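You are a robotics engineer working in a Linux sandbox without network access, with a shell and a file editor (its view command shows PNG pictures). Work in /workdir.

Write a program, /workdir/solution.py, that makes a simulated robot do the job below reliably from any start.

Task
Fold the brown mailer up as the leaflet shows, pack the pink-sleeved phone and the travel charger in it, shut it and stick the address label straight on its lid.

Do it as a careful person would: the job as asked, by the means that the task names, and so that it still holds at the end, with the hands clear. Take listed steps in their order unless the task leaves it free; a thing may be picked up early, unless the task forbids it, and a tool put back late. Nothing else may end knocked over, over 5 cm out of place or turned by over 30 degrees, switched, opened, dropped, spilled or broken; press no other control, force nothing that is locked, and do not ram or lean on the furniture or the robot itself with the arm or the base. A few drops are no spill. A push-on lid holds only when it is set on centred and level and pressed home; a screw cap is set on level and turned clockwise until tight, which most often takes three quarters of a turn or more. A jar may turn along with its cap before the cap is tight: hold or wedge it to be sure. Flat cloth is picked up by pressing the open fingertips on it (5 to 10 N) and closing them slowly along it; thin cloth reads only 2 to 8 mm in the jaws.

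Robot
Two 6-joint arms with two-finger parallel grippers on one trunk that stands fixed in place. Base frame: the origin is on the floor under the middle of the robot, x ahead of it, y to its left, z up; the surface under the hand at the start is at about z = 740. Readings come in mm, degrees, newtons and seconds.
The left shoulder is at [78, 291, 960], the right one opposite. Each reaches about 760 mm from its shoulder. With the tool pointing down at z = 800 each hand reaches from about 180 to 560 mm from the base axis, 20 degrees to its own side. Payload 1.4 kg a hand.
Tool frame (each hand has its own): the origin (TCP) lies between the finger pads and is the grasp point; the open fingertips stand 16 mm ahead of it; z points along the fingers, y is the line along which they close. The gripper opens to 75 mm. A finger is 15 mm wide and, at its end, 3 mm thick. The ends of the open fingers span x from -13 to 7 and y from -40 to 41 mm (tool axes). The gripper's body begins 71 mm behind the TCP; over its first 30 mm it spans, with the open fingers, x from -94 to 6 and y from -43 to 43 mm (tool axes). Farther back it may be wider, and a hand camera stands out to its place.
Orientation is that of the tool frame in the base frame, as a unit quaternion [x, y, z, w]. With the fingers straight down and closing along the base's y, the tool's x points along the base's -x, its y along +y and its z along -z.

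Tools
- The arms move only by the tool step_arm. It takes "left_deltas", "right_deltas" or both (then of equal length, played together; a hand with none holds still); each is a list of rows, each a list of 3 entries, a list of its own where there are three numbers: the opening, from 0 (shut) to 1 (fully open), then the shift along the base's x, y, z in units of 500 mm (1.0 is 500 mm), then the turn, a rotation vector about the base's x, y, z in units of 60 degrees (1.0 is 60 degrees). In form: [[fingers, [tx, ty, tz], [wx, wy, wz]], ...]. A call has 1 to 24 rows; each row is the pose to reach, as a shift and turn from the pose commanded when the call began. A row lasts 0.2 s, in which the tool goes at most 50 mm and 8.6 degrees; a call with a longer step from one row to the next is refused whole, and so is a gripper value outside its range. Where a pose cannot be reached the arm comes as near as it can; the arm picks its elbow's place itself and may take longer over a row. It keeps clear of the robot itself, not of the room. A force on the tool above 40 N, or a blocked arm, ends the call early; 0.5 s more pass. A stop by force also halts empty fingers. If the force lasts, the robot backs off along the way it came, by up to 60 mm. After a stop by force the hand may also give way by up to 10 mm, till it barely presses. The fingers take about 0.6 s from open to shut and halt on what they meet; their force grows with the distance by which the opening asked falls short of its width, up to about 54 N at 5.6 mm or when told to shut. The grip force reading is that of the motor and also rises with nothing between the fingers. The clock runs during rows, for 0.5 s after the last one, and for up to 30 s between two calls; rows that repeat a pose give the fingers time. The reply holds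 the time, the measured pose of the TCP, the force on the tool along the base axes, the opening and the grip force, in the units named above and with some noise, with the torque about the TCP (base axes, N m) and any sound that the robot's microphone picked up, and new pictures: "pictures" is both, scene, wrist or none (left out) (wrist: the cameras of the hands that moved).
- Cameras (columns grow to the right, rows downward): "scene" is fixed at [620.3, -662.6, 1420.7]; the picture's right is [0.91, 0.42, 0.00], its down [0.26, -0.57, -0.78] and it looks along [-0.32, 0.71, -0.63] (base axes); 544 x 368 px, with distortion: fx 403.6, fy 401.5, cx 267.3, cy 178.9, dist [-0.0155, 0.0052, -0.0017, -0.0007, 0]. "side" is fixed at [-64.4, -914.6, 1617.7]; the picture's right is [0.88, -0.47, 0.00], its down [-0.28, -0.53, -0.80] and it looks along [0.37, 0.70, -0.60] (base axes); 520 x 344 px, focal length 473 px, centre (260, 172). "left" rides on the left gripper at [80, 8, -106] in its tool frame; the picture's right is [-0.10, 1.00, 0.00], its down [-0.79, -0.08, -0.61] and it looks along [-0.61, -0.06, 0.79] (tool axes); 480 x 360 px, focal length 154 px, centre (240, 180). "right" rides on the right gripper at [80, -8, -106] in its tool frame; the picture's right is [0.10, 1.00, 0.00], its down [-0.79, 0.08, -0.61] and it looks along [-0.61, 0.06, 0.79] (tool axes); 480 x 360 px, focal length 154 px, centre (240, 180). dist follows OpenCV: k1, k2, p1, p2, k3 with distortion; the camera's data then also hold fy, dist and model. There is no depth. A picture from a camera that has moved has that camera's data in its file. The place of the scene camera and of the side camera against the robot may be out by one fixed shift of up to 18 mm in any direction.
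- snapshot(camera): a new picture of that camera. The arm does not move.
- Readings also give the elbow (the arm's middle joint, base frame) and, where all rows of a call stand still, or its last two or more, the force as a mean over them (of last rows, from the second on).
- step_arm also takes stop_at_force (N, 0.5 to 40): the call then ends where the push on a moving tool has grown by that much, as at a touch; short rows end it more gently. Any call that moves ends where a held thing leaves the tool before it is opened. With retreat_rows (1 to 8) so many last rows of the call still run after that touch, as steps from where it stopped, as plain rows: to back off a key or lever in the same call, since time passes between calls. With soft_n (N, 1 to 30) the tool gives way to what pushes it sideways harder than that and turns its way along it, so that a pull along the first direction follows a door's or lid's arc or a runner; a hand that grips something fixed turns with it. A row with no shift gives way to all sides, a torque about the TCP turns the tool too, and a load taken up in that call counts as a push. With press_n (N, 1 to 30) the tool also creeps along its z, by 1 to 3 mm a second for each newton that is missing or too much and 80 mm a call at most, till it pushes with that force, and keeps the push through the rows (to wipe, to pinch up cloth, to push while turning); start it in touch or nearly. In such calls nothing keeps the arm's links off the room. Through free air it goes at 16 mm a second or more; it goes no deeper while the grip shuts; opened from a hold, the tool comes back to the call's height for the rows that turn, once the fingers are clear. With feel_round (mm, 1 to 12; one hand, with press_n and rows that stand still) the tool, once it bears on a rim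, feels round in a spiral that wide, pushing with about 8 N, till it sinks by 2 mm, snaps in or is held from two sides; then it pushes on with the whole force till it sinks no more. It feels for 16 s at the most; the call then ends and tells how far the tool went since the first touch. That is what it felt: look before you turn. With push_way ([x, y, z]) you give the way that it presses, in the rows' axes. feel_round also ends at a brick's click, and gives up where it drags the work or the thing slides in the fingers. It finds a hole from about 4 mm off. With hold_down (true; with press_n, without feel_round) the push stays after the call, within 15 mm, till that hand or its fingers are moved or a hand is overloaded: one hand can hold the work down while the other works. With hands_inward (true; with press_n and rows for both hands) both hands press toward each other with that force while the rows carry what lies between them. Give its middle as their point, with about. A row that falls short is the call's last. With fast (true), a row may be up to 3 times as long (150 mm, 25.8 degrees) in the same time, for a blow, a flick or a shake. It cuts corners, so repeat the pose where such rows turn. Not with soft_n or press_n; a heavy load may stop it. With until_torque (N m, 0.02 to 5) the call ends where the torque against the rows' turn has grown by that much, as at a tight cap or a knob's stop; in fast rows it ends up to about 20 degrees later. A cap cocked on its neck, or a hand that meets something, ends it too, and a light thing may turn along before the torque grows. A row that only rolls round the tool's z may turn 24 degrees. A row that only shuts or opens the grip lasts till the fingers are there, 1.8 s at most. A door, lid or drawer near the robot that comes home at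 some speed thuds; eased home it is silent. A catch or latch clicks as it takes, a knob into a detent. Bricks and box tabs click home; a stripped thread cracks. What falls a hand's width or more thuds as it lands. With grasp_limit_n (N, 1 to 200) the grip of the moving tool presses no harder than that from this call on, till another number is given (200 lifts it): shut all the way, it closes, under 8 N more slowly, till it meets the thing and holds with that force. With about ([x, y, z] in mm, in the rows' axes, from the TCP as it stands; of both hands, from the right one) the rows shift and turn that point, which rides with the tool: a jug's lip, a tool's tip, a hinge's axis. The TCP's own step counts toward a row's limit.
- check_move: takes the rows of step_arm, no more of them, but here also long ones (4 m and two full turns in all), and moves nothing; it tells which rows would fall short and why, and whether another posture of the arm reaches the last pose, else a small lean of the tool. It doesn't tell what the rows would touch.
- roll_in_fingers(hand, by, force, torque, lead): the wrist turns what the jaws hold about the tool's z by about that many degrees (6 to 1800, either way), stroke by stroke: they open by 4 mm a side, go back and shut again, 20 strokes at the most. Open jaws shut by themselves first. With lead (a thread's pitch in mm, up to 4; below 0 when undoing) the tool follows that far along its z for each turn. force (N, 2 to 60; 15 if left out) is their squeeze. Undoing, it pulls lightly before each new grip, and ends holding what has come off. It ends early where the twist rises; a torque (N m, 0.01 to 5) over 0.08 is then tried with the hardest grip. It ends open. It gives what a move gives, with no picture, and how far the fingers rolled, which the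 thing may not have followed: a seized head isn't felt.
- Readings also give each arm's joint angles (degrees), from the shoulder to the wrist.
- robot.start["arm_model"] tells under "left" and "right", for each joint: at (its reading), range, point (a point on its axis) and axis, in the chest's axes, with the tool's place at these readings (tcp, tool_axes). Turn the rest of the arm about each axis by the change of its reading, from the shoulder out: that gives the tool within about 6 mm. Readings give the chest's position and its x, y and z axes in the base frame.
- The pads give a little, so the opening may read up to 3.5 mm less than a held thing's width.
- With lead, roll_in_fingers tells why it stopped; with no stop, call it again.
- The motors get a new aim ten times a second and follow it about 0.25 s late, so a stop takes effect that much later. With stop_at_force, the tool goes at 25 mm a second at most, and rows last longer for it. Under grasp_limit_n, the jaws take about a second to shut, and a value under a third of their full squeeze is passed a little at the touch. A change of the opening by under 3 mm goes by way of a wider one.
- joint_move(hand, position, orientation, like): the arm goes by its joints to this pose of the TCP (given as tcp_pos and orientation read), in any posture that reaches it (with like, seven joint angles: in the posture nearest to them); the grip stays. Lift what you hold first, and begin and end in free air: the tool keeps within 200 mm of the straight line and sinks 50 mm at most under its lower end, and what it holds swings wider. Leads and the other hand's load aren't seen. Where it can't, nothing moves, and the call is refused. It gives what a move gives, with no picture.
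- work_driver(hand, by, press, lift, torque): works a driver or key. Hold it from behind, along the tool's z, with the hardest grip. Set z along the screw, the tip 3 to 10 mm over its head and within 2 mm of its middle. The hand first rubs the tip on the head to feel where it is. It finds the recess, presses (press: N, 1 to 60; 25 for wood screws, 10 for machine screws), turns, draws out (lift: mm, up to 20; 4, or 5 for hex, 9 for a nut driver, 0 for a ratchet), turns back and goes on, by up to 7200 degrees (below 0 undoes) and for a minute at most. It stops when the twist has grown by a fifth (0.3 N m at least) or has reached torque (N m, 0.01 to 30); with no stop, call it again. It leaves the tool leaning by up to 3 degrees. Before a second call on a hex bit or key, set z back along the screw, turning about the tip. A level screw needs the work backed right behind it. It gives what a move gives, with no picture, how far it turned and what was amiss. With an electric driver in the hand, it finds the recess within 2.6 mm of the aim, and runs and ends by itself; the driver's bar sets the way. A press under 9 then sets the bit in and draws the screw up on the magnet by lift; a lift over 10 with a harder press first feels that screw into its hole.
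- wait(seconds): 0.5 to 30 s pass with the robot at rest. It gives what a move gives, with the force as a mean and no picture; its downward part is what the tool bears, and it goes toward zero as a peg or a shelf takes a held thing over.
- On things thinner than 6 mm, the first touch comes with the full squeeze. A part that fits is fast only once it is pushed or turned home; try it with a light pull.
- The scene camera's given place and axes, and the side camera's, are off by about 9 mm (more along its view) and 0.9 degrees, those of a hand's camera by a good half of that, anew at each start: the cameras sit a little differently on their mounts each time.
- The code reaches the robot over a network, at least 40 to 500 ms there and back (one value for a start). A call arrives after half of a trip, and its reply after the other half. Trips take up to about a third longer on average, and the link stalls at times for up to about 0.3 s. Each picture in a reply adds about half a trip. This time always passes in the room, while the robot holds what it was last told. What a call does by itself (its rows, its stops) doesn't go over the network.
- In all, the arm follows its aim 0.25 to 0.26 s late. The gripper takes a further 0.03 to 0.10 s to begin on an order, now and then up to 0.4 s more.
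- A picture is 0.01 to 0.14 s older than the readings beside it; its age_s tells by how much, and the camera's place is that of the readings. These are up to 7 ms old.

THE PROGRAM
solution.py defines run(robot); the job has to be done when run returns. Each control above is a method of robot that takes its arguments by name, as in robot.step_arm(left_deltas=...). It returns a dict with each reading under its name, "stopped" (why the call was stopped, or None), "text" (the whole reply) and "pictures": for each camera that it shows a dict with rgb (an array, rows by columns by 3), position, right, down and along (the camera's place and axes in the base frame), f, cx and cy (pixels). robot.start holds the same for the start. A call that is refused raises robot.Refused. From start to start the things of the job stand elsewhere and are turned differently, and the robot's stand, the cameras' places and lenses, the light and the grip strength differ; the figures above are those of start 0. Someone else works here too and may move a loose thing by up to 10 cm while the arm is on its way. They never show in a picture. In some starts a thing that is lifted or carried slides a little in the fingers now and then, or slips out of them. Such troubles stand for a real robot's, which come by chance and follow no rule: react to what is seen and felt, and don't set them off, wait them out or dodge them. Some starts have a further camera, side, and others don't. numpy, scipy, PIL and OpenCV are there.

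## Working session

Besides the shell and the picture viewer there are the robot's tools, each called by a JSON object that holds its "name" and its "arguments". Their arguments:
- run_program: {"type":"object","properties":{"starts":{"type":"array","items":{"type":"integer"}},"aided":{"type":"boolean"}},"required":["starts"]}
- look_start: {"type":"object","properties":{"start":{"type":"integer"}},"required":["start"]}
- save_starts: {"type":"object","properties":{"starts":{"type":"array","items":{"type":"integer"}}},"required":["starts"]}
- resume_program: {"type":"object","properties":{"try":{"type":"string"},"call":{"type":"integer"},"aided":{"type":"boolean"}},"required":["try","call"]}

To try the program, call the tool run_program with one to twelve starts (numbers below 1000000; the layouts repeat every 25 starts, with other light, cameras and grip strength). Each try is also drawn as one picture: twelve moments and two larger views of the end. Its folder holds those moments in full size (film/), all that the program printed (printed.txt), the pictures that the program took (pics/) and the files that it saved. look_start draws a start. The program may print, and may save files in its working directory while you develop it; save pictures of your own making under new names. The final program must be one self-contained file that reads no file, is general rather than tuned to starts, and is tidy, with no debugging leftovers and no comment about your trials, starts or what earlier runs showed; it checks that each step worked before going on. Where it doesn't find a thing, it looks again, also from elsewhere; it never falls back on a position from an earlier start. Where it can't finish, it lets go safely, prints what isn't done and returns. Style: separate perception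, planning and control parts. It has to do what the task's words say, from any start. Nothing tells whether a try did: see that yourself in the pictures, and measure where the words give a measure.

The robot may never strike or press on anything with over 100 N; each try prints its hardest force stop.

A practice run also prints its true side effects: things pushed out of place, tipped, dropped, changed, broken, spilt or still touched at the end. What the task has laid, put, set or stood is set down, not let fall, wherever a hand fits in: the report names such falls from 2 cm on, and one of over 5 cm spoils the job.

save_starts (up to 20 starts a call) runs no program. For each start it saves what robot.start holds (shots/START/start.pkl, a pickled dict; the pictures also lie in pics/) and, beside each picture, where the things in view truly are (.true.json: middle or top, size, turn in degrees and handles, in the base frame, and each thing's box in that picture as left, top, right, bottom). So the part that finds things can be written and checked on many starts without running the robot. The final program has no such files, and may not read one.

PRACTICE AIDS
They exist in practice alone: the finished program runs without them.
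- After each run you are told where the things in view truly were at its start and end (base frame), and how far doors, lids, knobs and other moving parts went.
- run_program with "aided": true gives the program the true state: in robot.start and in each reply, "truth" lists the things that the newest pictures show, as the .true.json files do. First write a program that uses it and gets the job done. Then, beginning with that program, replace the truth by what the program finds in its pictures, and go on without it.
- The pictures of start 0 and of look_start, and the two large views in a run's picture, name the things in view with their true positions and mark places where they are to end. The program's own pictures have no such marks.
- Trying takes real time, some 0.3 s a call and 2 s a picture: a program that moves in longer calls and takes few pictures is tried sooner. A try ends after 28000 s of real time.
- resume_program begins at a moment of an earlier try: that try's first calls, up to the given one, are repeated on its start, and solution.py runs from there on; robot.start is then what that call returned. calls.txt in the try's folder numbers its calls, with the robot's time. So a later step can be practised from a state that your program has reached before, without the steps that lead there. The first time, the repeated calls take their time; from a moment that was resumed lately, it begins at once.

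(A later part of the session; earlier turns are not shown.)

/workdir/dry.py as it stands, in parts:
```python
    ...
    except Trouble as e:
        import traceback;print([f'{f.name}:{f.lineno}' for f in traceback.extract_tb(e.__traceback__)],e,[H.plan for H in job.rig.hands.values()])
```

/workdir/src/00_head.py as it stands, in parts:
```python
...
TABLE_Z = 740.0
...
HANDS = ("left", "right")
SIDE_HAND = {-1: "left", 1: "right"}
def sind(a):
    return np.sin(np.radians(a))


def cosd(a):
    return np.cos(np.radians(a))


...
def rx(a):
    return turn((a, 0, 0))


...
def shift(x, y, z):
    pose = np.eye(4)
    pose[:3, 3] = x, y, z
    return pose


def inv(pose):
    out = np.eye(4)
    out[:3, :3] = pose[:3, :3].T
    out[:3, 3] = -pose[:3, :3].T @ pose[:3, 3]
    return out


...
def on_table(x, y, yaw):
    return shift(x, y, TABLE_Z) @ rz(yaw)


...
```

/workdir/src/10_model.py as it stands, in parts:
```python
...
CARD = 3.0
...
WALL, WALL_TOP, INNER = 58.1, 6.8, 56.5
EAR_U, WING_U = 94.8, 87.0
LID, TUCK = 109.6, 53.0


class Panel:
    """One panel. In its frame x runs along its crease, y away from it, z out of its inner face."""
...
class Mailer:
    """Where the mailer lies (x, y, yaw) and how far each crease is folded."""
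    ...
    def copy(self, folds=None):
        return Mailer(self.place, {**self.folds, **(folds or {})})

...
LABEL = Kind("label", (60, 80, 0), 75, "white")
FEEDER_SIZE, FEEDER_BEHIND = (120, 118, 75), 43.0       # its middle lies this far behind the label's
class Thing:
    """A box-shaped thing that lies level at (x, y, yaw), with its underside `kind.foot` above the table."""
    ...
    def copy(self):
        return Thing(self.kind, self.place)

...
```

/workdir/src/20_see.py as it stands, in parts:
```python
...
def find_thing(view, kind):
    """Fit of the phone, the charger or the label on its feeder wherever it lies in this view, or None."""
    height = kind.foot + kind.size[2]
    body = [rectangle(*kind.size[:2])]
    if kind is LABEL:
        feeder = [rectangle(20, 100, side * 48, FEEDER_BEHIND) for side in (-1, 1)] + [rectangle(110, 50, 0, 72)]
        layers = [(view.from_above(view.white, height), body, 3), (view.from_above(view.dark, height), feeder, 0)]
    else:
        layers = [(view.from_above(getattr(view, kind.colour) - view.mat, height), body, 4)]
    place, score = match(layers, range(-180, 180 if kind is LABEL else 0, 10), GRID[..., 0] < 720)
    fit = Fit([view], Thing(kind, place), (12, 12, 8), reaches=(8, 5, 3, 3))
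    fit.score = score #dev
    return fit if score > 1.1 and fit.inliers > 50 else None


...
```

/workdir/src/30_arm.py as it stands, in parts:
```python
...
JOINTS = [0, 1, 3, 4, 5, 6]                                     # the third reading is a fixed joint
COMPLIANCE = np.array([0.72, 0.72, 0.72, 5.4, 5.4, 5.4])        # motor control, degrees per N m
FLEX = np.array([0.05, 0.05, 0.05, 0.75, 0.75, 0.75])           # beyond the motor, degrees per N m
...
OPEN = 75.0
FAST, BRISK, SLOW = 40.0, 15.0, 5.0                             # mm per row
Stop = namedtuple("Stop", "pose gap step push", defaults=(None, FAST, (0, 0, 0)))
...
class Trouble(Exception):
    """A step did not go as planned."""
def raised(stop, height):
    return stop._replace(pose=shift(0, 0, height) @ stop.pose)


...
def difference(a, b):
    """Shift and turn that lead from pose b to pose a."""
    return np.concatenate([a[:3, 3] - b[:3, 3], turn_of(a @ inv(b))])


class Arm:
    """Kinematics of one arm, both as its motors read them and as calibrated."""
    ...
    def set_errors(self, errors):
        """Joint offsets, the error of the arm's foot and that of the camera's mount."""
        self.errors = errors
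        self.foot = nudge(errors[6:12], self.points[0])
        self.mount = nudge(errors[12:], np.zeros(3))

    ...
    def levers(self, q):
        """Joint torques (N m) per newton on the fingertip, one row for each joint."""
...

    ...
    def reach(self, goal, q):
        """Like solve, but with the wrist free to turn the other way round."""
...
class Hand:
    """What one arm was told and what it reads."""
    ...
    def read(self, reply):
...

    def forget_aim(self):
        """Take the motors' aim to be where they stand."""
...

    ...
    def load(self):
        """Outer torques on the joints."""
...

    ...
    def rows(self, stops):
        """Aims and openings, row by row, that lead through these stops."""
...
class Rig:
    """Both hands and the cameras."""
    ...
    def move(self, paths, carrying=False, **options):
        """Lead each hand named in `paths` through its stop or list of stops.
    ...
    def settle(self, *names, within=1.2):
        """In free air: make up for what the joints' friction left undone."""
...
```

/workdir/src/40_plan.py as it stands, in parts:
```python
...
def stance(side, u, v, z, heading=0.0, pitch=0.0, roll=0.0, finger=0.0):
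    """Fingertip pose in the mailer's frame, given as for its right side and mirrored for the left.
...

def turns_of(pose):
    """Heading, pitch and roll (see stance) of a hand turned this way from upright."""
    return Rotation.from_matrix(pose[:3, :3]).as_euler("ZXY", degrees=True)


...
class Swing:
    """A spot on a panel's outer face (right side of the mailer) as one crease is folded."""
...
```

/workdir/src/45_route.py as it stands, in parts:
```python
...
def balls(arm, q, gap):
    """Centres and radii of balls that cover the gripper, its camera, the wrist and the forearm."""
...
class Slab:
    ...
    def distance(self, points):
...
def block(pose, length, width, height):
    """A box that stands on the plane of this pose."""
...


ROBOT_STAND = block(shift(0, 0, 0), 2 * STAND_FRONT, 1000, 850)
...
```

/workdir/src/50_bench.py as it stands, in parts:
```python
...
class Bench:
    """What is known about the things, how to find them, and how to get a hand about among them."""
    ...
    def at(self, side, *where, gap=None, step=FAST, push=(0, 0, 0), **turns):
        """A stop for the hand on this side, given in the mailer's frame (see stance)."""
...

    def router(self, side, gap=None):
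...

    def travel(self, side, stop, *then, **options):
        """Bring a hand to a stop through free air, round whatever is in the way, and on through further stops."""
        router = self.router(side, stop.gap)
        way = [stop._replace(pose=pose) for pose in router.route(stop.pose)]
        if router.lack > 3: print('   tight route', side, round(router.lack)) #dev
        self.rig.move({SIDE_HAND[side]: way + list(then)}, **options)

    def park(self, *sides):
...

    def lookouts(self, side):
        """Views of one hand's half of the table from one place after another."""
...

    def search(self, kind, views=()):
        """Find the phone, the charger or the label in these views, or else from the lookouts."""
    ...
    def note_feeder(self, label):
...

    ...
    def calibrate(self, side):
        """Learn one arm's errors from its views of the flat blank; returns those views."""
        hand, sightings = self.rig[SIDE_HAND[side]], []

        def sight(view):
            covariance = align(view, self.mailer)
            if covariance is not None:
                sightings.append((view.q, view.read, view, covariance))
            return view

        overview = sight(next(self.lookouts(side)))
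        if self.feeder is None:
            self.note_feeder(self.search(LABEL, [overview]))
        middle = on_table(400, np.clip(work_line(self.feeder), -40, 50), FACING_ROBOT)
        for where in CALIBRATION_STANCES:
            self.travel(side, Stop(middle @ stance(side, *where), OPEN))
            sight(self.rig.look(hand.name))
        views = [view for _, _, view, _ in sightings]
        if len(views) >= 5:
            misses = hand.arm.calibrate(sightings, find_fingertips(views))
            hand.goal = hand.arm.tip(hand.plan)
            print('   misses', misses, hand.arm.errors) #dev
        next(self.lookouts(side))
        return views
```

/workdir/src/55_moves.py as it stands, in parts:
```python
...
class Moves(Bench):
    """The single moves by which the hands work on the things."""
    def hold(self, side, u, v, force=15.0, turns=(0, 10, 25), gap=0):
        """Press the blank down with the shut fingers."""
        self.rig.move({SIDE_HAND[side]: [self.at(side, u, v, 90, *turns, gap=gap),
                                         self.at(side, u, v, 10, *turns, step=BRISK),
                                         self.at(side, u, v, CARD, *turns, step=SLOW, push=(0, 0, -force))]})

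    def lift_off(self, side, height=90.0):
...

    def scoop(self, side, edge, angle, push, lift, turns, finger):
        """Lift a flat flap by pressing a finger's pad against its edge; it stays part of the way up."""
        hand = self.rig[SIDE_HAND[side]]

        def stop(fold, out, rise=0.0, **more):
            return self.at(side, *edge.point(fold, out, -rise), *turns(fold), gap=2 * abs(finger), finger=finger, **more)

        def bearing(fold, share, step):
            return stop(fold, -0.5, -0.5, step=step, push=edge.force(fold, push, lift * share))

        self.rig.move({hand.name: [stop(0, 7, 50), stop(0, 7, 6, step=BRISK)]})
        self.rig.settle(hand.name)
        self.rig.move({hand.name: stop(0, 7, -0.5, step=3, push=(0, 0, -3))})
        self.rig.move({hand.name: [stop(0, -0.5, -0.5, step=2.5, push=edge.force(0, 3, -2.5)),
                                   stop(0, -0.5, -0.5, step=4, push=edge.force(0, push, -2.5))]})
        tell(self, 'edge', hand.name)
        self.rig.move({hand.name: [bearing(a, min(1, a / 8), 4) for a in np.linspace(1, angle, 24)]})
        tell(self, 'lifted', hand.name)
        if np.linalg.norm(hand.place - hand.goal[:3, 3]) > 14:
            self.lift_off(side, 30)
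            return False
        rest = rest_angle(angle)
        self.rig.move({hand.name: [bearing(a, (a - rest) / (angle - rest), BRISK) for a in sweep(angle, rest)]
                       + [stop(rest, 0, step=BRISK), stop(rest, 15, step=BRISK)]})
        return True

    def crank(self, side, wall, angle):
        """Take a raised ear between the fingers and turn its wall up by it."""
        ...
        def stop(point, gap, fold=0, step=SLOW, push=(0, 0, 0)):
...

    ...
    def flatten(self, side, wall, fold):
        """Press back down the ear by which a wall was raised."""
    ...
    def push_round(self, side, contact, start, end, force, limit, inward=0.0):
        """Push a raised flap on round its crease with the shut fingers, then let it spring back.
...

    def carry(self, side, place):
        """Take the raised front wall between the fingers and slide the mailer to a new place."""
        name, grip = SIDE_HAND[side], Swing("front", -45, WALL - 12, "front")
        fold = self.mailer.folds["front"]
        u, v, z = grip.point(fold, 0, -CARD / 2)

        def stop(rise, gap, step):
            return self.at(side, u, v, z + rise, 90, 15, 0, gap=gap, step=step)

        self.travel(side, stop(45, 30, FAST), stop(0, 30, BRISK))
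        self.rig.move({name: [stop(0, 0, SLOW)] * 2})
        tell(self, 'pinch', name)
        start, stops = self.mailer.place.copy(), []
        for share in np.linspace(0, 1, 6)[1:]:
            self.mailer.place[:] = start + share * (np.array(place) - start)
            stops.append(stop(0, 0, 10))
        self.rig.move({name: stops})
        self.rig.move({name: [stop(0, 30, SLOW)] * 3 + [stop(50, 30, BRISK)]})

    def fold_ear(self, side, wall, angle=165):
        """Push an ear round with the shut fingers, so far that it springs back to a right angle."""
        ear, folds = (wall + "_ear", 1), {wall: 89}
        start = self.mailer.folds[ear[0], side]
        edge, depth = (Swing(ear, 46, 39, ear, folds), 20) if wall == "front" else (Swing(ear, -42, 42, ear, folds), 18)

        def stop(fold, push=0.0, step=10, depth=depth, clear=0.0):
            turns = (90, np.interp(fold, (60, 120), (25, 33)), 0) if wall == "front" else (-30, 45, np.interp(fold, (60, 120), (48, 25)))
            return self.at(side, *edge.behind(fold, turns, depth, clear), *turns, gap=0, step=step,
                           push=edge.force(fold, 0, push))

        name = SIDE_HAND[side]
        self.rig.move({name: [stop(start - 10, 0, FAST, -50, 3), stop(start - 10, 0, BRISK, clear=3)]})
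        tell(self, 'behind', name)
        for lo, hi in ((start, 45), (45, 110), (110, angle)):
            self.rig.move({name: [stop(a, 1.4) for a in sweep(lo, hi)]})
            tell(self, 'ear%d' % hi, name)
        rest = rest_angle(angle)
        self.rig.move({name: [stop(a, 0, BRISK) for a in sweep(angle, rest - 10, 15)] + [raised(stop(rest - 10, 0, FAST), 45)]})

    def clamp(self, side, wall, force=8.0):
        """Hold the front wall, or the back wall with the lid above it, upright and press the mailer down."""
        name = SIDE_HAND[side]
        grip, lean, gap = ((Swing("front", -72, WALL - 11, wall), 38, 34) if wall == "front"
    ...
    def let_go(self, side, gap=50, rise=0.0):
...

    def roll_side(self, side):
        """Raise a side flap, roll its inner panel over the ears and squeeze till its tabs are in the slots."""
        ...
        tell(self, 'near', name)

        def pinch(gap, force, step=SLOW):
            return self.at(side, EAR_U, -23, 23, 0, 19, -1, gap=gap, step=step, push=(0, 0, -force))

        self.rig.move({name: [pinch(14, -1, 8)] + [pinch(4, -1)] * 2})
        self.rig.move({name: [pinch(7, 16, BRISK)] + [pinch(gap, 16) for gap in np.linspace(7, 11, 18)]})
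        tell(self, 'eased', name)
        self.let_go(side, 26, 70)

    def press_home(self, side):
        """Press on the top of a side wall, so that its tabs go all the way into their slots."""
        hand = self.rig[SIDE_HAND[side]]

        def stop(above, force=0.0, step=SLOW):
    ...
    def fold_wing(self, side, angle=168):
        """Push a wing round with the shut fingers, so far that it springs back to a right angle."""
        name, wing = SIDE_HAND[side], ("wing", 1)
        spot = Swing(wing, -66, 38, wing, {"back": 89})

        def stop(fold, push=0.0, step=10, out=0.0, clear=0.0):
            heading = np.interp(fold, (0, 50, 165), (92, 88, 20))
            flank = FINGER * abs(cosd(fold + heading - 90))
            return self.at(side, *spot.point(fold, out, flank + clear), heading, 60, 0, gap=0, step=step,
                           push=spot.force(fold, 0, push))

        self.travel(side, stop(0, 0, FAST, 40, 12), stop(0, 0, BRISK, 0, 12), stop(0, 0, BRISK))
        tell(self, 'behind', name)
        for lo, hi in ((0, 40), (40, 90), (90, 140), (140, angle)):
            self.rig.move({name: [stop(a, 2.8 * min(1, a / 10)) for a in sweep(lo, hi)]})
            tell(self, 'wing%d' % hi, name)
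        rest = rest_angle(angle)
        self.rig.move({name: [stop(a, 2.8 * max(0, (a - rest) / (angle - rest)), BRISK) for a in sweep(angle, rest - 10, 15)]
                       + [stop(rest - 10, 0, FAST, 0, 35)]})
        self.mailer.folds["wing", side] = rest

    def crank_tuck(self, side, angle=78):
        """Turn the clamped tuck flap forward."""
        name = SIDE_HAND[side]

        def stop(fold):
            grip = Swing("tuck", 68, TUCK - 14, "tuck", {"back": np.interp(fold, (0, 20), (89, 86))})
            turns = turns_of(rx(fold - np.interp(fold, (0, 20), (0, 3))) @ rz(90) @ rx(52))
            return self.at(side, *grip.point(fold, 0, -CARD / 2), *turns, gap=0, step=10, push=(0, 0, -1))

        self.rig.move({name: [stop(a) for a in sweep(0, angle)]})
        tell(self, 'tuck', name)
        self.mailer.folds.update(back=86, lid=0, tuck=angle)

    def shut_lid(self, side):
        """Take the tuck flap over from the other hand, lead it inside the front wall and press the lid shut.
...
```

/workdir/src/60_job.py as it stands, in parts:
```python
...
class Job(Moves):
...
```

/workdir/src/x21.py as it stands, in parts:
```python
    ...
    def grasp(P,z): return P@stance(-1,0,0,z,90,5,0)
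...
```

View /workdir/start0/pics/000_scene.png

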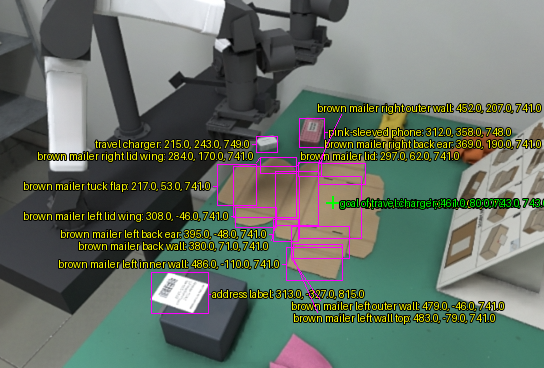

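```bash
cd /workdir && cp -r src src_bak2 && python3 - <<'E'
import re
s=open('src/20_see.py').read()
s=s.replace("return fit if score > 1.1 and fit.inliers > 50 else None","return fit if score > 1.25 and fit.inliers > 50 else None")
open('src/20_see.py','w').write(s)
s=open('src/50_bench.py').read()
s=s.replace('''        overview = sight(next(self.lookouts(side)))
        if self.feeder is None:
            self.note_feeder(self.search(LABEL, [overview]))
''','''        overviews = map(sight, self.lookouts(side))
        if self.feeder is None:
            self.note_feeder(self.search(LABEL, overviews))
        else:
            next(overviews)
''')
open('src/50_bench.py','w').write(s)
s=open('src/55_moves.py').read()
s=s.replace('''        self.rig.move({SIDE_HAND[side]: [self.at(side, u, v, 90, *turns, gap=gap),
                                         self.at(side, u, v, 10, *turns, step=BRISK),
                                         self.at(side, u, v, CARD, *turns, step=SLOW, push=(0, 0, -force))]})
''','''        self.travel(side, self.at(side, u, v, 90, *turns, gap=gap), self.at(side, u, v, 10, *turns, step=BRISK),
                    self.at(side, u, v, CARD, *turns, step=SLOW, push=(0, 0, -force)))
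''')
s=s.replace('''    def carry(self, side, place):''','''    def tip_up(self, side, wall, angle, rest):
        """Start the flat front or back wall on its way by one of its ears."""
        ear = (wall + "_ear", 1)
        edge = Swing(ear, 24 if wall == "front" else -24, 52, ear)
        if self.mailer.folds[ear[0], side] < 12 and not any(
                self.scoop(side, edge, 36, 7, 1.3, lambda a: (0, 5, 8), 22) for _ in range(3)):
            raise Trouble(f"the ear of the {wall} wall slips off the finger")
        self.crank(side, wall, angle)
        self.flatten(side, wall, rest)
        self.mailer.folds.update({wall: rest, (ear[0], side): 0})

    def raise_front(self, side):
        """Fold the front wall so far over that it springs back upright, while the other hand holds the base."""
        name, folds = SIDE_HAND[side], self.mailer.folds
        edge, turns = Swing("front", -48, WALL, "front"), (90, 35, -25)

        def behind(fold, depth, clear=0.0, step=8, push=0.0):
            return self.at(side, *edge.behind(fold, turns, depth, clear), *turns, gap=0, step=step, push=(0, push, 0))

        self.hold(-side, 70, 25, 25, (90, 35, -5))
        if folds["front"] < 9:
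            self.tip_up(side, "front", 42, 15)
        self.travel(side, self.at(side, 48, -135, 60, *turns, gap=0))
        if folds["front"] < 22:
            u, v, z = edge.behind(13, turns, 10)
            self.rig.move({name: [self.at(side, u, v - 10, z, *turns, step=BRISK), behind(13, 10, 0, SLOW, 2)]})
            self.push_round(side, lambda a: (edge, 10, turns), 13, 52, 4.3, 5, 1.5)
            folds["front"] = 24
        start = folds["front"] - 2
        self.rig.move({name: [behind(start, 10, 8), behind(start, 18, 6), behind(start, 18)]})
        self.push_round(side, lambda a: (edge, np.interp(a, (70, 110), (18, 8)), turns), start, 158, 5, 16, 1.0)
        folds.update({"front": 85, ("front_ear", -1): -14, ("front_ear", 1): -14})
        self.lift_off(side)
        self.park(side)
        self.lift_off(-side)

    def raise_back(self, side):
        """Fold the back wall, first by the edge of a wing and then by its own, till it springs back upright."""
        name, folds = SIDE_HAND[side], self.mailer.folds
        wing, wing_turns = Swing(("wing", 1), -78, 48, "back"), (0, 10, 55)
        wall, wall_turns = Swing("back", 78, 47, "back"), (0, -12, 55)
        holding = False
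        if folds["back"] < 30:
            self.hold(-side, 50, 10, 25, (90, 35, 0))
            holding = True
        if folds["back"] < 12:
            self.tip_up(side, "back", 60, 24)
        if folds["back"] < 55:
            u, v, z = wing.behind(max(14, folds["back"] - 10), wing_turns, 14, 4)
            self.travel(side, self.at(side, 175, v - 30, z + 30, *wing_turns, gap=0),
                        self.at(side, 155, v, z, *wing_turns, step=BRISK), self.at(side, u, v, z, *wing_turns, step=10))
        if holding:
            self.push_round(side, lambda a: (wing, 14, wing_turns), 14, 80, 2.2, 3)
            folds["back"] = 40
            self.lift_off(-side)
        self.hold(-side, 150, 20, 28, (0, 10, 25))
        if folds["back"] < 55:
            self.push_round(side, lambda a: (wing, 14, wing_turns), folds["back"] - 6, 130, 1.8, 3)
            self.rig.move({name: self.at(side, *wing.behind(55, wing_turns, -10), *wing_turns, step=BRISK)})
            folds["back"] = 66
        u, v, z = wall.behind(55, wall_turns, 0)
        self.travel(side, self.at(side, 140, v + 15, z + 25, *wall_turns, gap=0, step=BRISK), self.at(side, u, v, z, *wall_turns, step=10))
        self.push_round(side, lambda a: (wall, 0, wall_turns), 60, 156, 4.5, 16)
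        self.rig.move({name: self.at(side, 150, 95, 90, *wall_turns, step=BRISK)})
        folds.update({"back": 85, ("back_ear", -1): -7, ("back_ear", 1): -7})
        self.park(side)
        self.lift_off(-side)

    def carry(self, side, place):''')
s=s.replace('''        name = SIDE_HAND[side]
        self.rig.move({name: [stop(start - 10, 0, FAST, -50, 3), stop(start - 10, 0, BRISK, clear=3)]})
''','''        name = SIDE_HAND[side]
        self.clamp(-side, wall)
        self.travel(side, stop(start - 10, 0, FAST, -50, 3), stop(start - 10, 0, BRISK, clear=3))
''')
s=s.replace('''[raised(stop(rest - 10, 0, FAST), 45)]})
''','''[raised(stop(rest - 10, 0, FAST), 45)]})
        self.mailer.folds[ear[0], side] = rest
        self.park(side)
        self.let_go(-side, 34 if wall == "front" else 60)
''').replace("def fold_ear(self, side, wall, angle=165)","def fold_ear(self, side, wall, angle=168)")
open('src/55_moves.py','w').write(s)
E
sed -n '/def roll_side/,/def under/p' src/55_moves.py; cat runs/061*/printed.txt | head -50; ls runs | tail -30
```

```text
    def roll_side(self, side):
        """Raise a side flap, roll its inner panel over the ears and squeeze till its tabs are in the slots."""
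        name, pitch, roll, x = SIDE_HAND[side], 28, 30, 25
        edge = Swing(("inner", 1), 3, INNER, ("outer", 1))
        any(self.scoop(side, edge, 46, 4, 1.3, lambda a: (0, 12 + a / 4, 8), 22) for _ in range(3))
        edge = Swing(("inner", 1), x, INNER + 2.5, ("outer", 1))
        turns = (0, pitch, roll)

        def under(fold, push=0.0, step=10, depth=None, clear=0.0):
  #262 step_arm stopped in row 2 (right hand): the held thing left the tool; the commanded pose is now the measured one
shut 8.5 44.1N r[95.5 -19.6 25.2] e[0.5 3.4 2.2] F[0. -0.5 0.8] g8 | 405,24,742 -90 t0 fw=90 row=90 rwt=68 riw=112 bw=85 liw=92 rbe=90 lwt=87 low=90 TAB u91.88 z3.10
load 8.5 44.3N r[94.8 -18.3 25.2] e[-0.2 4.7 2.2] F[ 0. -0.3 -12.1] g8 | 405,24,741 -90 t0 fw=90 row=90 rwt=68 riw=112 bw=85 liw=92 rbe=90 lwt=87 low=90 TAB u91.89 z3.11
ease 10.8 0.9N r[96.6 -31. 4.4] e[ 1.6 -8. -18.6] F[1.8 -1.6 -2.1] g11 | 404,23,741 -90 t0 fw=90 row=90 rwt=76 riw=104 bw=85 liw=92 rbe=90 lwt=87 low=90 TAB u91.82 z2.29
free 10.3 0.1N r[97.4 -31.4 4. ] e[0.7 -0.5 -0.4] F[0.1 -0.1 0.4] g10 | fw=90 row=90 rwt=76 riw=104 bw=85 liw=92 rbe=90 lwt=87 low=90 TAB u91.91 z2.26
open 25.6 0.1N r[98.8 -28.8 73.8] e[1.5 2.7 -0.2] F[-0.3 -0.4 0.3] g26 | fw=90 row=90 rwt=76 riw=103 bw=85 liw=92 rbe=90 lwt=87 low=90 TAB u90.68 z2.29
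  #281 step_arm heard: click, click
p5 r[97.2 -11.6 61.2] e[1. -3.6 0.1] F[0. 0.4 -5.5] g0 | rwt=81 riw=98 TAB u90.76 z1.63
p14 r[97.2 -10.7 61.3] e[1. -2.7 0.2] F[ 0. 0.2 -14.6] g0 | rwt=84 TAB u91.86 z1.33
p22 r[97.3 -10.4 61.9] e[1.1 -2.4 0.8] F[-0. 0.3 -23.1] g0 | riw=96 TAB u91.84 z1.19
p30 r[100.5 -12.3 56.9] e[4.3 -4.3 -4.2] F[-0. -0.3 -29.1] g0 |  TAB u91.94 z1.15
end r[210.9 -41.8 149.6] e[0.9 -1.8 -0.4] F[-0. 0.1 -0.1] g0 | row=90 rwt=84 riw=95 liw=92 rbe=90 lwt=87 low=90 TAB u90.61 z1.41
CP r 287
calls 287 real 61
044_start2
045_start2
046_start2
047_start2
048_start2
049_start2
050_start2
051_start2
052_start2
053_start2
054_start2
055_start2
056_start2
057_start2
058_start2
059_start2
060_start2
061_start2
062_start2
063_start2
064_start2
065_start2
066_start2
067_start2
068_start2
069_start2
070_start0
070_start11
070_start12
070_start7
```

```bash
cd /workdir && python3 - <<'E'
s=open('src/55_moves.py').read()
s=s.replace('''        edge = Swing(("inner", 1), 3, INNER, ("outer", 1))
        any(self.scoop(side, edge, 46, 4, 1.3, lambda a: (0, 12 + a / 4, 8), 22) for _ in range(3))
''','''        self.hold(-side, 48, -22, 25, (90, 24, -3))
        edge = Swing(("inner", 1), 3, INNER, ("outer", 1))
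        if self.mailer.folds["outer", side] < 10 and not any(
                self.scoop(side, edge, 46, 4, 1.3, lambda a: (0, 12 + a / 4, 8), 22) for _ in range(3)):
            raise Trouble("the side flap slips off the finger")
''')
s=s.replace('''        self.let_go(side, 26, 70)
''','''        self.let_go(side, 26, 70)
        self.mailer.folds.update({(crease, side): 90 for crease in ("outer", "top", "inner")})
        self.park(side)
        self.lift_off(-side)
        self.park(-side)
''')
s=s.replace('''        self.travel(side, stop(0, 0, FAST, 40, 12), stop(0, 0, BRISK, 0, 12), stop(0, 0, BRISK))
''','''        self.clamp(-side, "back", 5)
        self.travel(side, stop(0, 0, FAST, 40, 12), stop(0, 0, BRISK, 0, 12), stop(0, 0, BRISK))
''')
s=s.replace('''        self.mailer.folds["wing", side] = rest
''','''        self.mailer.folds["wing", side] = rest
        self.park(side)
        self.let_go(-side, 60)
''')
s=s.replace('''        """Turn the clamped tuck flap forward."""
        name = SIDE_HAND[side]
''','''        """Take the tuck flap between the fingers and turn it forward."""
        name = SIDE_HAND[side]
        self.clamp(side, "back", 5)
''')
s=s.replace('''        self.rig.move({hand.name: [stop(0, 7, 50), stop(0, 7, 6, step=BRISK)]})
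''','''        self.travel(side, stop(0, 7, 50), stop(0, 7, 6, step=BRISK))
''')
s+='''
    def pick(self, thing, grasp):
        """Take the phone or the charger with the left hand and lift it a little."""
        hand = self.rig["left"]

        def stop(rise, gap=None, step=BRISK):
            return Stop(shift(0, 0, rise) @ thing.pose @ grasp, gap, step)

        self.travel(-1, stop(70, OPEN, FAST), stop(24))
        self.rig.settle(hand.name)
        self.rig.move({hand.name: [stop(0, None, SLOW)] + [stop(0, 0)] * 3})
        tell(self, 'grip', 'left')
        self.rig.move({hand.name: stop(30)}, carrying=True)
        if abs(hand.gap - thing.kind.size[1]) > 6:
            raise Trouble(f"the {thing.kind.name} is not in the fingers")

    def put(self, thing, grasp, height):
        """Bring the held thing over from this height and set it down."""
        hand = self.rig["left"]

        def stop(rise, step, force=0.0):
            return Stop(shift(0, 0, rise) @ thing.pose @ grasp, None, step, (0, 0, -force))

        start = Stop(shift(0, 0, max(0, TABLE_Z + height - hand.goal[2, 3])) @ hand.goal, None, BRISK)
        self.rig.move({hand.name: [start, stop(height - thing.kind.foot - grasp[2, 3], 25)]}, carrying=True)
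        self.rig.settle(hand.name)
        self.rig.move({hand.name: [stop(8, 8), stop(0, 3, 3)]}, carrying=True)
        tell(self, 'set', 'left')
        here = Stop(hand.pose, None, SLOW)
        self.rig.move({hand.name: [here] + [here._replace(gap=thing.kind.size[1] + 6)] * 3
                       + [raised(here, 25), raised(here._replace(step=BRISK), max(50, height - thing.kind.foot))]})

    def peel_label(self, label, turns):
        """Pinch the label's free end, from below and above, and draw it off the feeder."""
        def stop(v, z, gap, step=2):
            return Stop(on_table(*label.place) @ label_stance(v, z, gap, *turns), gap, step)

        self.travel(1, stop(-58, 115, 50, FAST), stop(-41, 66, 50, BRISK))
        self.rig.settle("right")
        self.rig.move({"right": [stop(-34, 64, 50), stop(-29, 67, 50), stop(-26, 73, 50), stop(-23, 79, 50), stop(-20, 84, 40)]})
        self.rig.move({"right": [stop(-20, 84, gap, SLOW) for gap in (32, 24, 16, 8, 0, 0)]})
        tell(self, 'shut', 'right')
        self.rig.move({"right": [stop(-20, 100, 0, 4), stop(-12, 125, 0, 4), stop(0, 160, 0, SLOW)]})

    def lay_label(self, turns, u=LABEL_U, v=0.0):
        """Let the label's far end touch the lid, roll the rest down, pin it with the other hand and slide out."""
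        lean, free = 52, 62

        def stop(along, z, gap=0, step=3):
            return Stop(self.mailer.pose @ shift(u, v, LID_TOP) @ label_stance(along, z, gap, lean, *turns), gap, step)

        def pin(z, step, force=0.0):
            return self.at(-1, -LABEL_U, 26, LID_TOP + z, 90, 25, 0, gap=0, step=step, push=(0, 0, -force))

        self.travel(1, stop(-10, 74, 0, 20), stop(40 - free * sind(lean), free * cosd(lean) + 6, 0, SLOW))
        self.rig.settle("right")
        self.rig.move({"right": [stop(40 - free * cosd(a), free * sind(a)) for a in (38, 30, 22, 14, 9)] + [stop(-20, 6)]})
        tell(self, 'laid', 'right')
        self.travel(-1, pin(30, FAST), pin(5, BRISK), pin(0, SLOW, 5))
        self.rig.move({"right": [stop(-20, 6, gap, SLOW) for gap in (5, 10, 16, 22)]})
        self.rig.move({"right": [stop(-48, 6, 22), stop(-70, 30, 22, 10)]})
        self.park(1)
'''
open('src/55_moves.py','w').write(s)
s=open('src/40_plan.py').read()
s=s.replace('''def turns_of(pose):''','''def label_stance(v, z, gap, lean, heading, pitch):
    """Fingertip pose that leans toward -v and has the tip of its lower finger at (v, z)."""
    return shift(0, v, z) @ rx(lean) @ shift(0, gap / 2, 0) @ stance(1, 0, 0, 0, heading, pitch)


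def turns_of(pose):''')
open('src/40_plan.py','w').write(s)
s=open('src/10_model.py').read()
s=s.replace('''LID, TUCK = 109.6, 53.0
''','''LID, TUCK = 109.6, 53.0
LID_TOP = 61.5              # height of the shut mailer
LABEL_U = 20.0              # the leaflet shows the label this far right of the lid's middle
''')
open('src/10_model.py','w').write(s)
E
cat > scan.py <<'E'
# scan.py: kinematic scans of composite moves (exec it)
import sys,glob,pickle,numpy as np
G=globals()
for f in sorted(glob.glob('/workdir/src/[0-9]*.py')): exec(compile(open(f).read().replace("if router.lack > 3: print('   tight route', side, round(router.lack))","REC['lack']=max(REC['lack'],router.lack)"),f,'exec'))
np.set_printoptions(precision=0,suppress=True,linewidth=200)
tell=lambda *a,**k:None
START=pickle.load(open('/workdir/shots/2/start.pkl','rb'))
MAPS=pickle.load(open('/workdir/maps.pkl','rb'))
class FR:
    start=START
REC={}
def dmove(self,paths,**o):
    for name,s in paths.items():
        H=self[name];rows,end=H.rows([s] if isinstance(s,Stop) else s);A=np.array([a for a,_ in rows])
        m=np.minimum(A-H.arm.limits[0],H.arm.limits[1]-A);m[:,2]-=10
        if m.min()<REC['margin'][0]: REC['margin']=(m.min(),name[0]+str(m.min(0).argmin()),sys._getframe(1).f_code.co_name,sys._getframe(1).f_lineno)
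        O=self[HANDS[1-HANDS.index(name)]];oc,orr=balls(O.arm,O.plan,O.opening)
        for q,g in rows[::2]:
            c,r=balls(H.arm,q,g);fn=sys._getframe(1).f_code.co_name
            d=(ROBOT_STAND.distance(c)-r).min()
            if d<REC['stand'][0]: REC['stand']=(d,fn)
            if JOB.feeder is not None and fn not in('peel_label',):
                d=(block(JOB.feeder@shift(0,-6,0),FEEDER_SIZE[0],FEEDER_SIZE[1]+12,75).distance(c)-r).min()
                if d<REC['feeder'][0]: REC['feeder']=(d,fn)
        REC['rows']+=len(rows)
        H.goal,H.push,H.plan,H.lead=end;H.q=H.plan.copy();H.aim,H.opening=rows[-1];H.gap=H.opening
    REC['calls']+=1
Rig.move=dmove;Rig.settle=lambda *a,**k:None
def attempt(act,place,folds={},label=None,errors=None):
    global JOB
    REC.update(margin=(99,),stand=(99,),feeder=(99,),lack=0,rows=0,calls=0)
    JOB=job=Job(FR);job.mailer=Mailer(place,folds)
    for h in HANDS:
        H=job.rig[h]
        if errors is not None: H.arm.set_errors(errors[h]);H.forget_aim()
    if label is not None: job.note_feeder(Thing(LABEL,label))
    try:
        job.park(-1,1);REC.update(lack=0);act(job)
    except Trouble as e:
        import traceback;return 'FAIL '+' '.join(f'{f.name}:{f.lineno}' for f in traceback.extract_tb(e.__traceback__)[2:-2])+' '+str(e)[4:9]
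    f=lambda t:' '.join(f'{x:.0f}' if isinstance(x,float) else str(x) for x in t)
    return f"m[{f(REC['margin'])}] "+' '.join(f"{k}[{f(REC[k])}]" for k in('stand','feeder') if REC[k][0]<25)+(f" lack {REC['lack']:.0f}" if REC['lack']>3 else '')
F1={'front':85,('front_ear',-1):-14,('front_ear',1):-14}
F2={**F1,'back':85,('back_ear',-1):-7,('back_ear',1):-7}
F3={**F2,**{(w+'_ear',s):90 for w in('front','back') for s in(-1,1)}}
F4={**F3,'front':89,**{(c,s):90 for c in('outer','top','inner') for s in(-1,1)}}
F5={**F4,('wing',1):92,('wing',-1):92}
F6={**F5,'back':90,'lid':90,'tuck':90}
def ears(j):
    for w,s in (('front',-1),('front',1),('back',1),('back',-1)): j.fold_ear(s,w)
STEPS={'front':(lambda j:j.raise_front(-1),{}),'frontR':(lambda j:j.raise_front(1),{}),'back':(lambda j:j.raise_back(-1),F1),'backR':(lambda j:j.raise_back(1),F1),'ears':(ears,F2),
 'sideR':(lambda j:(j.roll_side(1),j.press_home(1)),F3),'sideL':(lambda j:(j.roll_side(-1),j.press_home(-1)),F3),
 'wings':(lambda j:(j.fold_wing(1),j.fold_wing(-1)),F4),'lid':(lambda j:(j.crank_tuck(1),j.shut_lid(-1)),F5)}
def scan(step,places,label=None):
    for p in places: print(step,p,attempt(STEPS[step][0],p,STEPS[step][1],label),flush=True)
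E
cat > t30.py <<'E'
exec(open('scan.py').read())
import itertools,time
P=lambda xs,ys,ws:list(itertools.product(xs,ys,ws))
if sys.argv[1]=='a':
  scan('front',P((395,410),(-10,50,110),(-90,-100)))
  scan('back',P((365,395),(-10,50,110),(-90,-100)))
else:
  scan('ears',P((365,395),(-10,50,110),(-90,)))
  scan('sideR',P((408,),(-10,50,110,170),(-90,)))
  scan('sideL',P((408,),(-10,50,110),(-90,)))
  scan('wings',P((390,),(-10,50),(-90,)))
  scan('lid',P((390,),(-10,50),(-90,)))
E
time (python3 t30.py a > o1 2>&1 & python3 t30.py b > o2 2>&1; wait); cat o1 o2
```

```text
front (395, -10, -90) m[11 l2 raise_front 140] stand[-1 crank]
front (395, -10, -100) m[8 l2 raise_front 140] stand[17 raise_front]
front (395, 50, -90) m[0 l2 raise_front 140] stand[-1 crank]
front (395, 50, -100) m[-1 l2 raise_front 140] stand[17 raise_front]
front (395, 110, -90) m[-9 l2 raise_front 140] stand[-1 crank]
front (395, 110, -100) m[-6 l2 raise_front 140] stand[16 raise_front]
front (410, -10, -90) m[13 l3 travel 32] stand[14 crank]
front (410, -10, -100) m[10 l2 raise_front 140] 
front (410, 50, -90) m[2 l2 raise_front 140] stand[14 crank]
front (410, 50, -100) m[2 l2 raise_front 140] 
front (410, 110, -90) m[-6 l2 raise_front 140] stand[15 crank]
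front (410, 110, -100) m[-3 l2 raise_front 140] 
back (365, -10, -90) m[16 r3 travel 32] 
back (365, -10, -100) FAIL raise_back:161 tip_up:122 crank:56 left 
back (365, 50, -90) m[5 l3 travel 32] 
back (365, 50, -100) FAIL raise_back:161 tip_up:122 crank:56 left 
back (365, 110, -90) FAIL raise_back:164 travel:32 left 
back (365, 110, -100) FAIL raise_back:161 tip_up:122 crank:56 left 
back (395, -10, -90) FAIL raise_back:164 travel:32 left 
back (395, -10, -100) FAIL raise_back:161 tip_up:122 crank:56 left 
back (395, 50, -90) FAIL raise_back:164 travel:32 left 
back (395, 50, -100) FAIL raise_back:161 tip_up:122 crank:56 left 
back (395, 110, -90) FAIL raise_back:161 tip_up:122 crank:56 left 
back (395, 110, -100) FAIL raise_back:161 tip_up:122 crank:56 left 
ears (365, -10, -90) m[4 r2 travel 32] 
ears (365, 50, -90) m[3 l2 travel 32] 
ears (365, 110, -90) m[2 l2 fold_ear 218] 
ears (395, -10, -90) m[11 r2 travel 32] 
ears (395, 50, -90) m[10 l2 travel 32] 
ears (395, 110, -90) m[1 l3 travel 32] 
sideR (408, -10, -90) m[13 l3 travel 32] 
sideR (408, 50, -90) m[12 l3 travel 32] 
sideR (408, 110, -90) m[11 l3 travel 32] 
sideR (408, 170, -90) m[10 r3 press_home 314] 
sideL (408, -10, -90) m[13 l3 travel 32] 
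sideL (408, 50, -90) m[12 l3 travel 32] 
sideL (408, 110, -90) m[11 l3 travel 32] 
wings (390, -10, -90) m[13 l3 travel 32] 
wings (390, 50, -90) m[10 l5 travel 32] 
lid (390, -10, -90) m[-5 r2 travel 32] stand[9 shut_lid]
lid (390, 50, -90) m[-3 r2 travel 32] stand[9 shut_lid]
real	2m18.876s
user	4m7.955s
sys	0m0.455s
```

```bash
cd /workdir && cat >> scan.py <<'E'
def record(act,folds,place=(380,0,-90)):
    "stops of a composite move in the mailer's frame, per hand"
    global JOB
    S={h:[] for h in HANDS};B=inv(on_table(*place));keep=Rig.move,Bench.travel,Bench.park,Moves.push_round
    def mv(self,paths,**o):
        f=sys._getframe(1)
        while f.f_code.co_name in('tr','pr','<genexpr>'): f=f.f_back
        for n,s in paths.items():
            H=self[n]
            for x in ([s] if isinstance(s,Stop) else s):
                S[n].append((B@x.pose,B[:3,:3]@np.array(x.push,float),x.gap if x.gap is not None else H.opening,f.f_code.co_name));H.goal=x.pose;H.opening=H.gap=S[n][-1][2]
    def tr(self,side,stop,*then,**o): mv(self.rig,{SIDE_HAND[side]:[stop,*then]})
    Rig.move,Bench.travel,Bench.park=mv,tr,lambda *a:None;pp=Hand.pose;Hand.pose=property(lambda s:s.goal)
    JOB=job=Job(FR);job.mailer=Mailer(place,folds)
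    try: act(job)
    finally: Rig.move,Bench.travel,Bench.park,Moves.push_round=keep;Hand.pose=pp
    for h in HANDS:
        out=[]
        for s in S[h]:
            if not out or np.abs(difference(s[0],out[-1][0])/(18,18,18,7,7,7)).max()>1 or np.abs(s[1]-out[-1][1]).max()>3: out.append(s)
        S[h]=out
    return S
ARMS={h:Arm(h,START) for h in HANDS}
SEED={h:np.array(START[h+'_joint angles'])[JOINTS] for h in HANDS}
def judge(S,place,feeder=None):
    B=on_table(*place);best=(99,'');st=99;fd=99
    for h in HANDS:
        A=ARMS[h];q=SEED[h]
        for P,F,g,fn in S[h]:
            q,miss=A.reach(B@P,q)
            if miss>1: return -9,h[0]+'x'+fn[:3],st,fd
            aim=q+(COMPLIANCE+FLEX)*(A.levers(q)@(B[:3,:3]@F));m=np.minimum(aim-A.limits[0],A.limits[1]-aim)
            if m.min()<best[0]: best=(m.min(),h[0]+str(m.argmin())+fn[:3])
            c,r=balls(A,q,g);st=min(st,(ROBOT_STAND.distance(c)-r).min())
            if feeder is not None: fd=min(fd,(feeder.distance(c)-r).min())
    return (*best,st,fd)
def table(S,xs,ys,yaws):
    for w in yaws:
        print('yaw',w,' y=',ys)
        for x in xs:
            R=[judge(S,(x,y,w)) for y in ys]
            print(f'  {x}',' '.join(f'{m:3.0f}{t:5}'+(f's{s:<3.0f}' if s<15 and m>-9 else '    ') for m,t,s,_ in R),flush=True)
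E
cat > t31.py <<'E'
exec(open('scan.py').read())
n=sys.argv[1];S=record(*STEPS[n],(365,0,-90));print(n,{h:len(S[h]) for h in HANDS})
table(S,*eval(sys.argv[2]))
E
time (python3 t31.py front "(395,415,435),(-170,-110,-50,0,50,110,170),(-110,-100,-90,-80)" > o1 2>&1 & python3 t31.py back "(350,370,390,410),(-170,-110,-50,0,50,110),(-90,-80,-70,-60)" > o2 2>&1; wait); cat o1 o2
```

```text
front {'left': 31, 'right': 5}
yaw -110  y= (-170, -110, -50, 0, 50, 110, 170)
  395  15l3cra      17l3cra      16l3cra      14l3cra      11l3cra       6l3cra       0l3cra    
  415  -9lxcra       9l3cra      10l3cra       8l3cra       5l3cra       0l3cra      -9lxcra    
  435  -9lxcra      -9lxcra       1l3cra       1l3cra      -9lxcra      -9lxcra      -9lxcra    
yaw -100  y= (-170, -110, -50, 0, 50, 110, 170)
  395  40l3cra      38l2rai      26l2rai      17l2rai      10l2rai       5l2rai       5l2rai    
  415  35l3cra      33l3cra      28l2rai      20l2rai      14l2rai       9l2rai       8l3cra    
  435  28l3cra      28l3cra      25l3cra      21l3cra      17l3cra      10l3cra       3l3cra    
yaw -90  y= (-170, -110, -50, 0, 50, 110, 170)
  395  30r5hols2    33l2cras2    29l2cras2    20l2rais2    11l2rais2     2l2rais2    -9lxrai    
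  415  30r5hol      38l2cra      33l2rai      23l2rai      14l2rai       6l2rai       3l2rai    
  435  31r5hol      41r5hol      35l2rai      25l2rai      17l2rai      10l2rai       7l2rai    
yaw -80  y= (-170, -110, -50, 0, 50, 110, 170)
  395  19r5hols-29  25l2cras-29  18l2cras-29  16l2cras-29  16l2rais-29   5l2rais-29  -9lxrai    
  415  19r5hols-12  29l2cras-12  23l2cras-12  20l2cras-12  18l2rais-12   8l2rais-12   1l2rais-12
  435  19r5hols8    29r5hols8    27l2cras8    25l2cras8    21l2rais8    11l2rais8     5l2rais8  
back {'left': 56, 'right': 10}
yaw -90  y= (-170, -110, -50, 0, 50, 110)
  350  30l3sco      32l4rai      28l3cra      24l3cra      13l3rai      -9lxrai    
  370  23l3sco      26l3cra      23l3cra      18l3cra       8l3rai      -9lxrai    
  390  -9lxcra      17l3cra      15l3cra       7l2rai      -9lxrai      -9lxcra    
  410  -9lxsco      -9lxcra      -9lxcra      -9lxcra      -9lxcra      -9lxcra    
yaw -80  y= (-170, -110, -50, 0, 50, 110)
  350  20r5hol      31l2pus      23l2cra      18l2cra      16l2cra      17l2cra    
  370  19r5hol      32r5hol      27l2cra      23l2cra      20l2cra      15l3rai    
  390  19r5hol      31r5hol      31l2cra      27l2cra      25l2cra      12l3rai    
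  410  19r5hol      30r5hol      32l4rai      28l3cra      21l3cra       7l3rai    
yaw -70  y= (-170, -110, -50, 0, 50, 110)
  350   9r5hols5    21r5hols5    15l2puss5    11l2cras5     7l2cras5     7l2cras5  
  370   9r5hol      20r5hol      20l2pus      15l2cra      12l2cra      12l2cra    
  390   8r5hol      19r5hol      24l2pus      20l2cra      16l2cra      16l2cra    
  410   8r5hol      18r5hol      28r3lif      24l2cra      21l2cra      21l2cra    
yaw -60  y= (-170, -110, -50, 0, 50, 110)
  350  -0r5hols-23  10r5hols-23   8l2puss-23   4l2puss-23   1l2cras-23  -9lxcra    
  370  -9rxhol       9r5hols-3   11l2puss-3    8l2puss-3    5l2cras-3    3l2cras-3 
  390  -9rxhol       8r5hol      15l2pus      12l2pus      10l2cra       7l2cra    
  410  -9rxhol       7r5hol      13r3lif      13r3lif       8r3lif      -9rxhol    
real	0m39.066s
user	0m59.052s
sys	0m0.255s
```

```bash
cd /workdir && (python3 t31.py ears "(375,390,405,420),(-10,50,110,170),(-100,-90,-80)" > o1 2>&1;python3 t31.py wings "(375,390,405,420),(-50,0,50,110),(-100,-90,-80)" >> o1 2>&1 ) & (cd /workdir; python3 t31.py sideR "(390,405,420),(-110,-50,-10,50,110,170),(-100,-90,-80)" > o2 2>&1; python3 t31.py lid "(375,390,405,420),(-50,0,50,110),(-100,-90,-80)" >> o2 2>&1); wait; cd /workdir; cat o1 o2
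```

```text
ears {'left': 30, 'right': 30}
yaw -100  y= (-10, 50, 110, 170)
  375   8r2fol      -9lxcla      -9lxcla      -9lxcla    
  390   5l3cla      -9lxcla      -9lxcla      -9lxcla    
  405  -9lxcla      -9lxcla      -9lxcla      -9lxcla    
  420  -9lxcla      -9lxcla      -9lxcla      -9lxcla    
yaw -90  y= (-10, 50, 110, 170)
  375  16r2fol      16l2fol       4l3cla      -9lxcla    
  390  20r2fol      15l3cla       2l3cla      -9lxcla    
  405  20r3cla      12l3cla      -9lxcla      -9lxcla    
  420  17r3cla      10l3cla      -9lxcla      -9lxcla    
yaw -80  y= (-10, 50, 110, 170)
  375   6r3cla       6l2fol       7l2fol       5l3cla    
  390   1r3cla      10l2fol      11l2fol      -9rxcla    
  405  -9rxcla       3r3cla       3r3cla      -9rxcla    
  420  -9rxcla      -9rxcla      -9rxcla      -9rxcla    
wings {'left': 21, 'right': 21}
yaw -100  y= (-50, 0, 50, 110)
  375  14l3cla       7l3cla      -9lxcla      -9lxcla    
  390  10l3cla       3l3cla      -9lxcla      -9lxcla    
  405   3l3cla      -9lxcla      -9lxcla      -9lxcla    
  420  -9lxcla      -9lxcla      -9lxcla      -9lxcla    
yaw -90  y= (-50, 0, 50, 110)
  375  10r5fol      24l5fol      10l5fol      -9lxfol    
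  390  11r5fol      24l5fol      11l5fol      -9lxfol    
  405  11r5fol      22l3cla      11l5fol      -9lxcla    
  420  10r3cla      19l3cla      10l3cla      -9lxcla    
yaw -80  y= (-50, 0, 50, 110)
  375  -9rxfol       7r3cla      14r3cla       6l5fol    
  390  -9rxfol       3r3cla      10r3cla       8l5fol    
  405  -9rxfol      -9rxcla       3r3cla       3r3cla    
  420  -9rxfol      -9rxfol      -9rxcla      -9rxcla    
sideR {'left': 5, 'right': 30}
yaw -100  y= (-110, -50, -10, 50, 110, 170)
  390  28r2rols-13  20r2rols-13  17r2rols-13  16r2rols-13  20r2rols-13  16r3pres-13
  405  31r2rols2    23r2rols2    20r2rols2    20r2rols2    23r2rols2    12r3pres2  
  420  34r2rol      27r2rol      24r2rol      23r2rol      25r3pre       2r3pre    
yaw -90  y= (-110, -50, -10, 50, 110, 170)
  390  38r2rol      36r2rol      32r2rol      30r2rol      29r3pre      16r3pre    
  405  42r2rol      39r2rol      36r2rol      34r2rol      26r3pre      11r3pre    
  420  41r3pre      39r3pre      37r3pre      32r3pre      24r3pre       3r3pre    
yaw -80  y= (-110, -50, -10, 50, 110, 170)
  390  40r5pre      41r3pre      39r3pre      34r3pre      27r3pre      14r3pre    
  405  39r5pre      39r3pre      37r3pre      33r3pre      25r3pre       7r3pre    
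  420  38r5pre      38r3pre      36r3pre      31r3pre      23r3pre      -9rxpre    
lid {'left': 11, 'right': 20}
yaw -100  y= (-50, 0, 50, 110)
  375  -9rxlet       1r2lets-1    9r3lets-1    1l2shus-1 
  390  -9rxlet       4r2lets7    10r3lets7     2l2shus7  
  405  -9lxshu       6r2let      11r3let      -9rxshu    
  420  -9lxshu       7l3shu      12r3let      -9rxshu    
yaw -90  y= (-50, 0, 50, 110)
  375   1r2lets0     4r2lets0    10r3lets0    11r3shus0  
  390   4r2lets9     8r2lets9    11r3lets9    -9rxshu    
  405   8l3shu      11r2let      12r3let      -9rxshu    
  420  -9lxshu      13r3let      14r3let      -9rxshu    
yaw -80  y= (-50, 0, 50, 110)
  375  -9rxcla       7r3clas-0   14r3lets-0   -9rxshu    
  390  -9rxcla       3r3clas12   10r3clas12   -9rxshu    
  405  -9rxcla      -9rxcla       3r3cla      -9rxshu    
  420  -9rxcla      -9rxcla      -9rxcla      -9rxcla    
```

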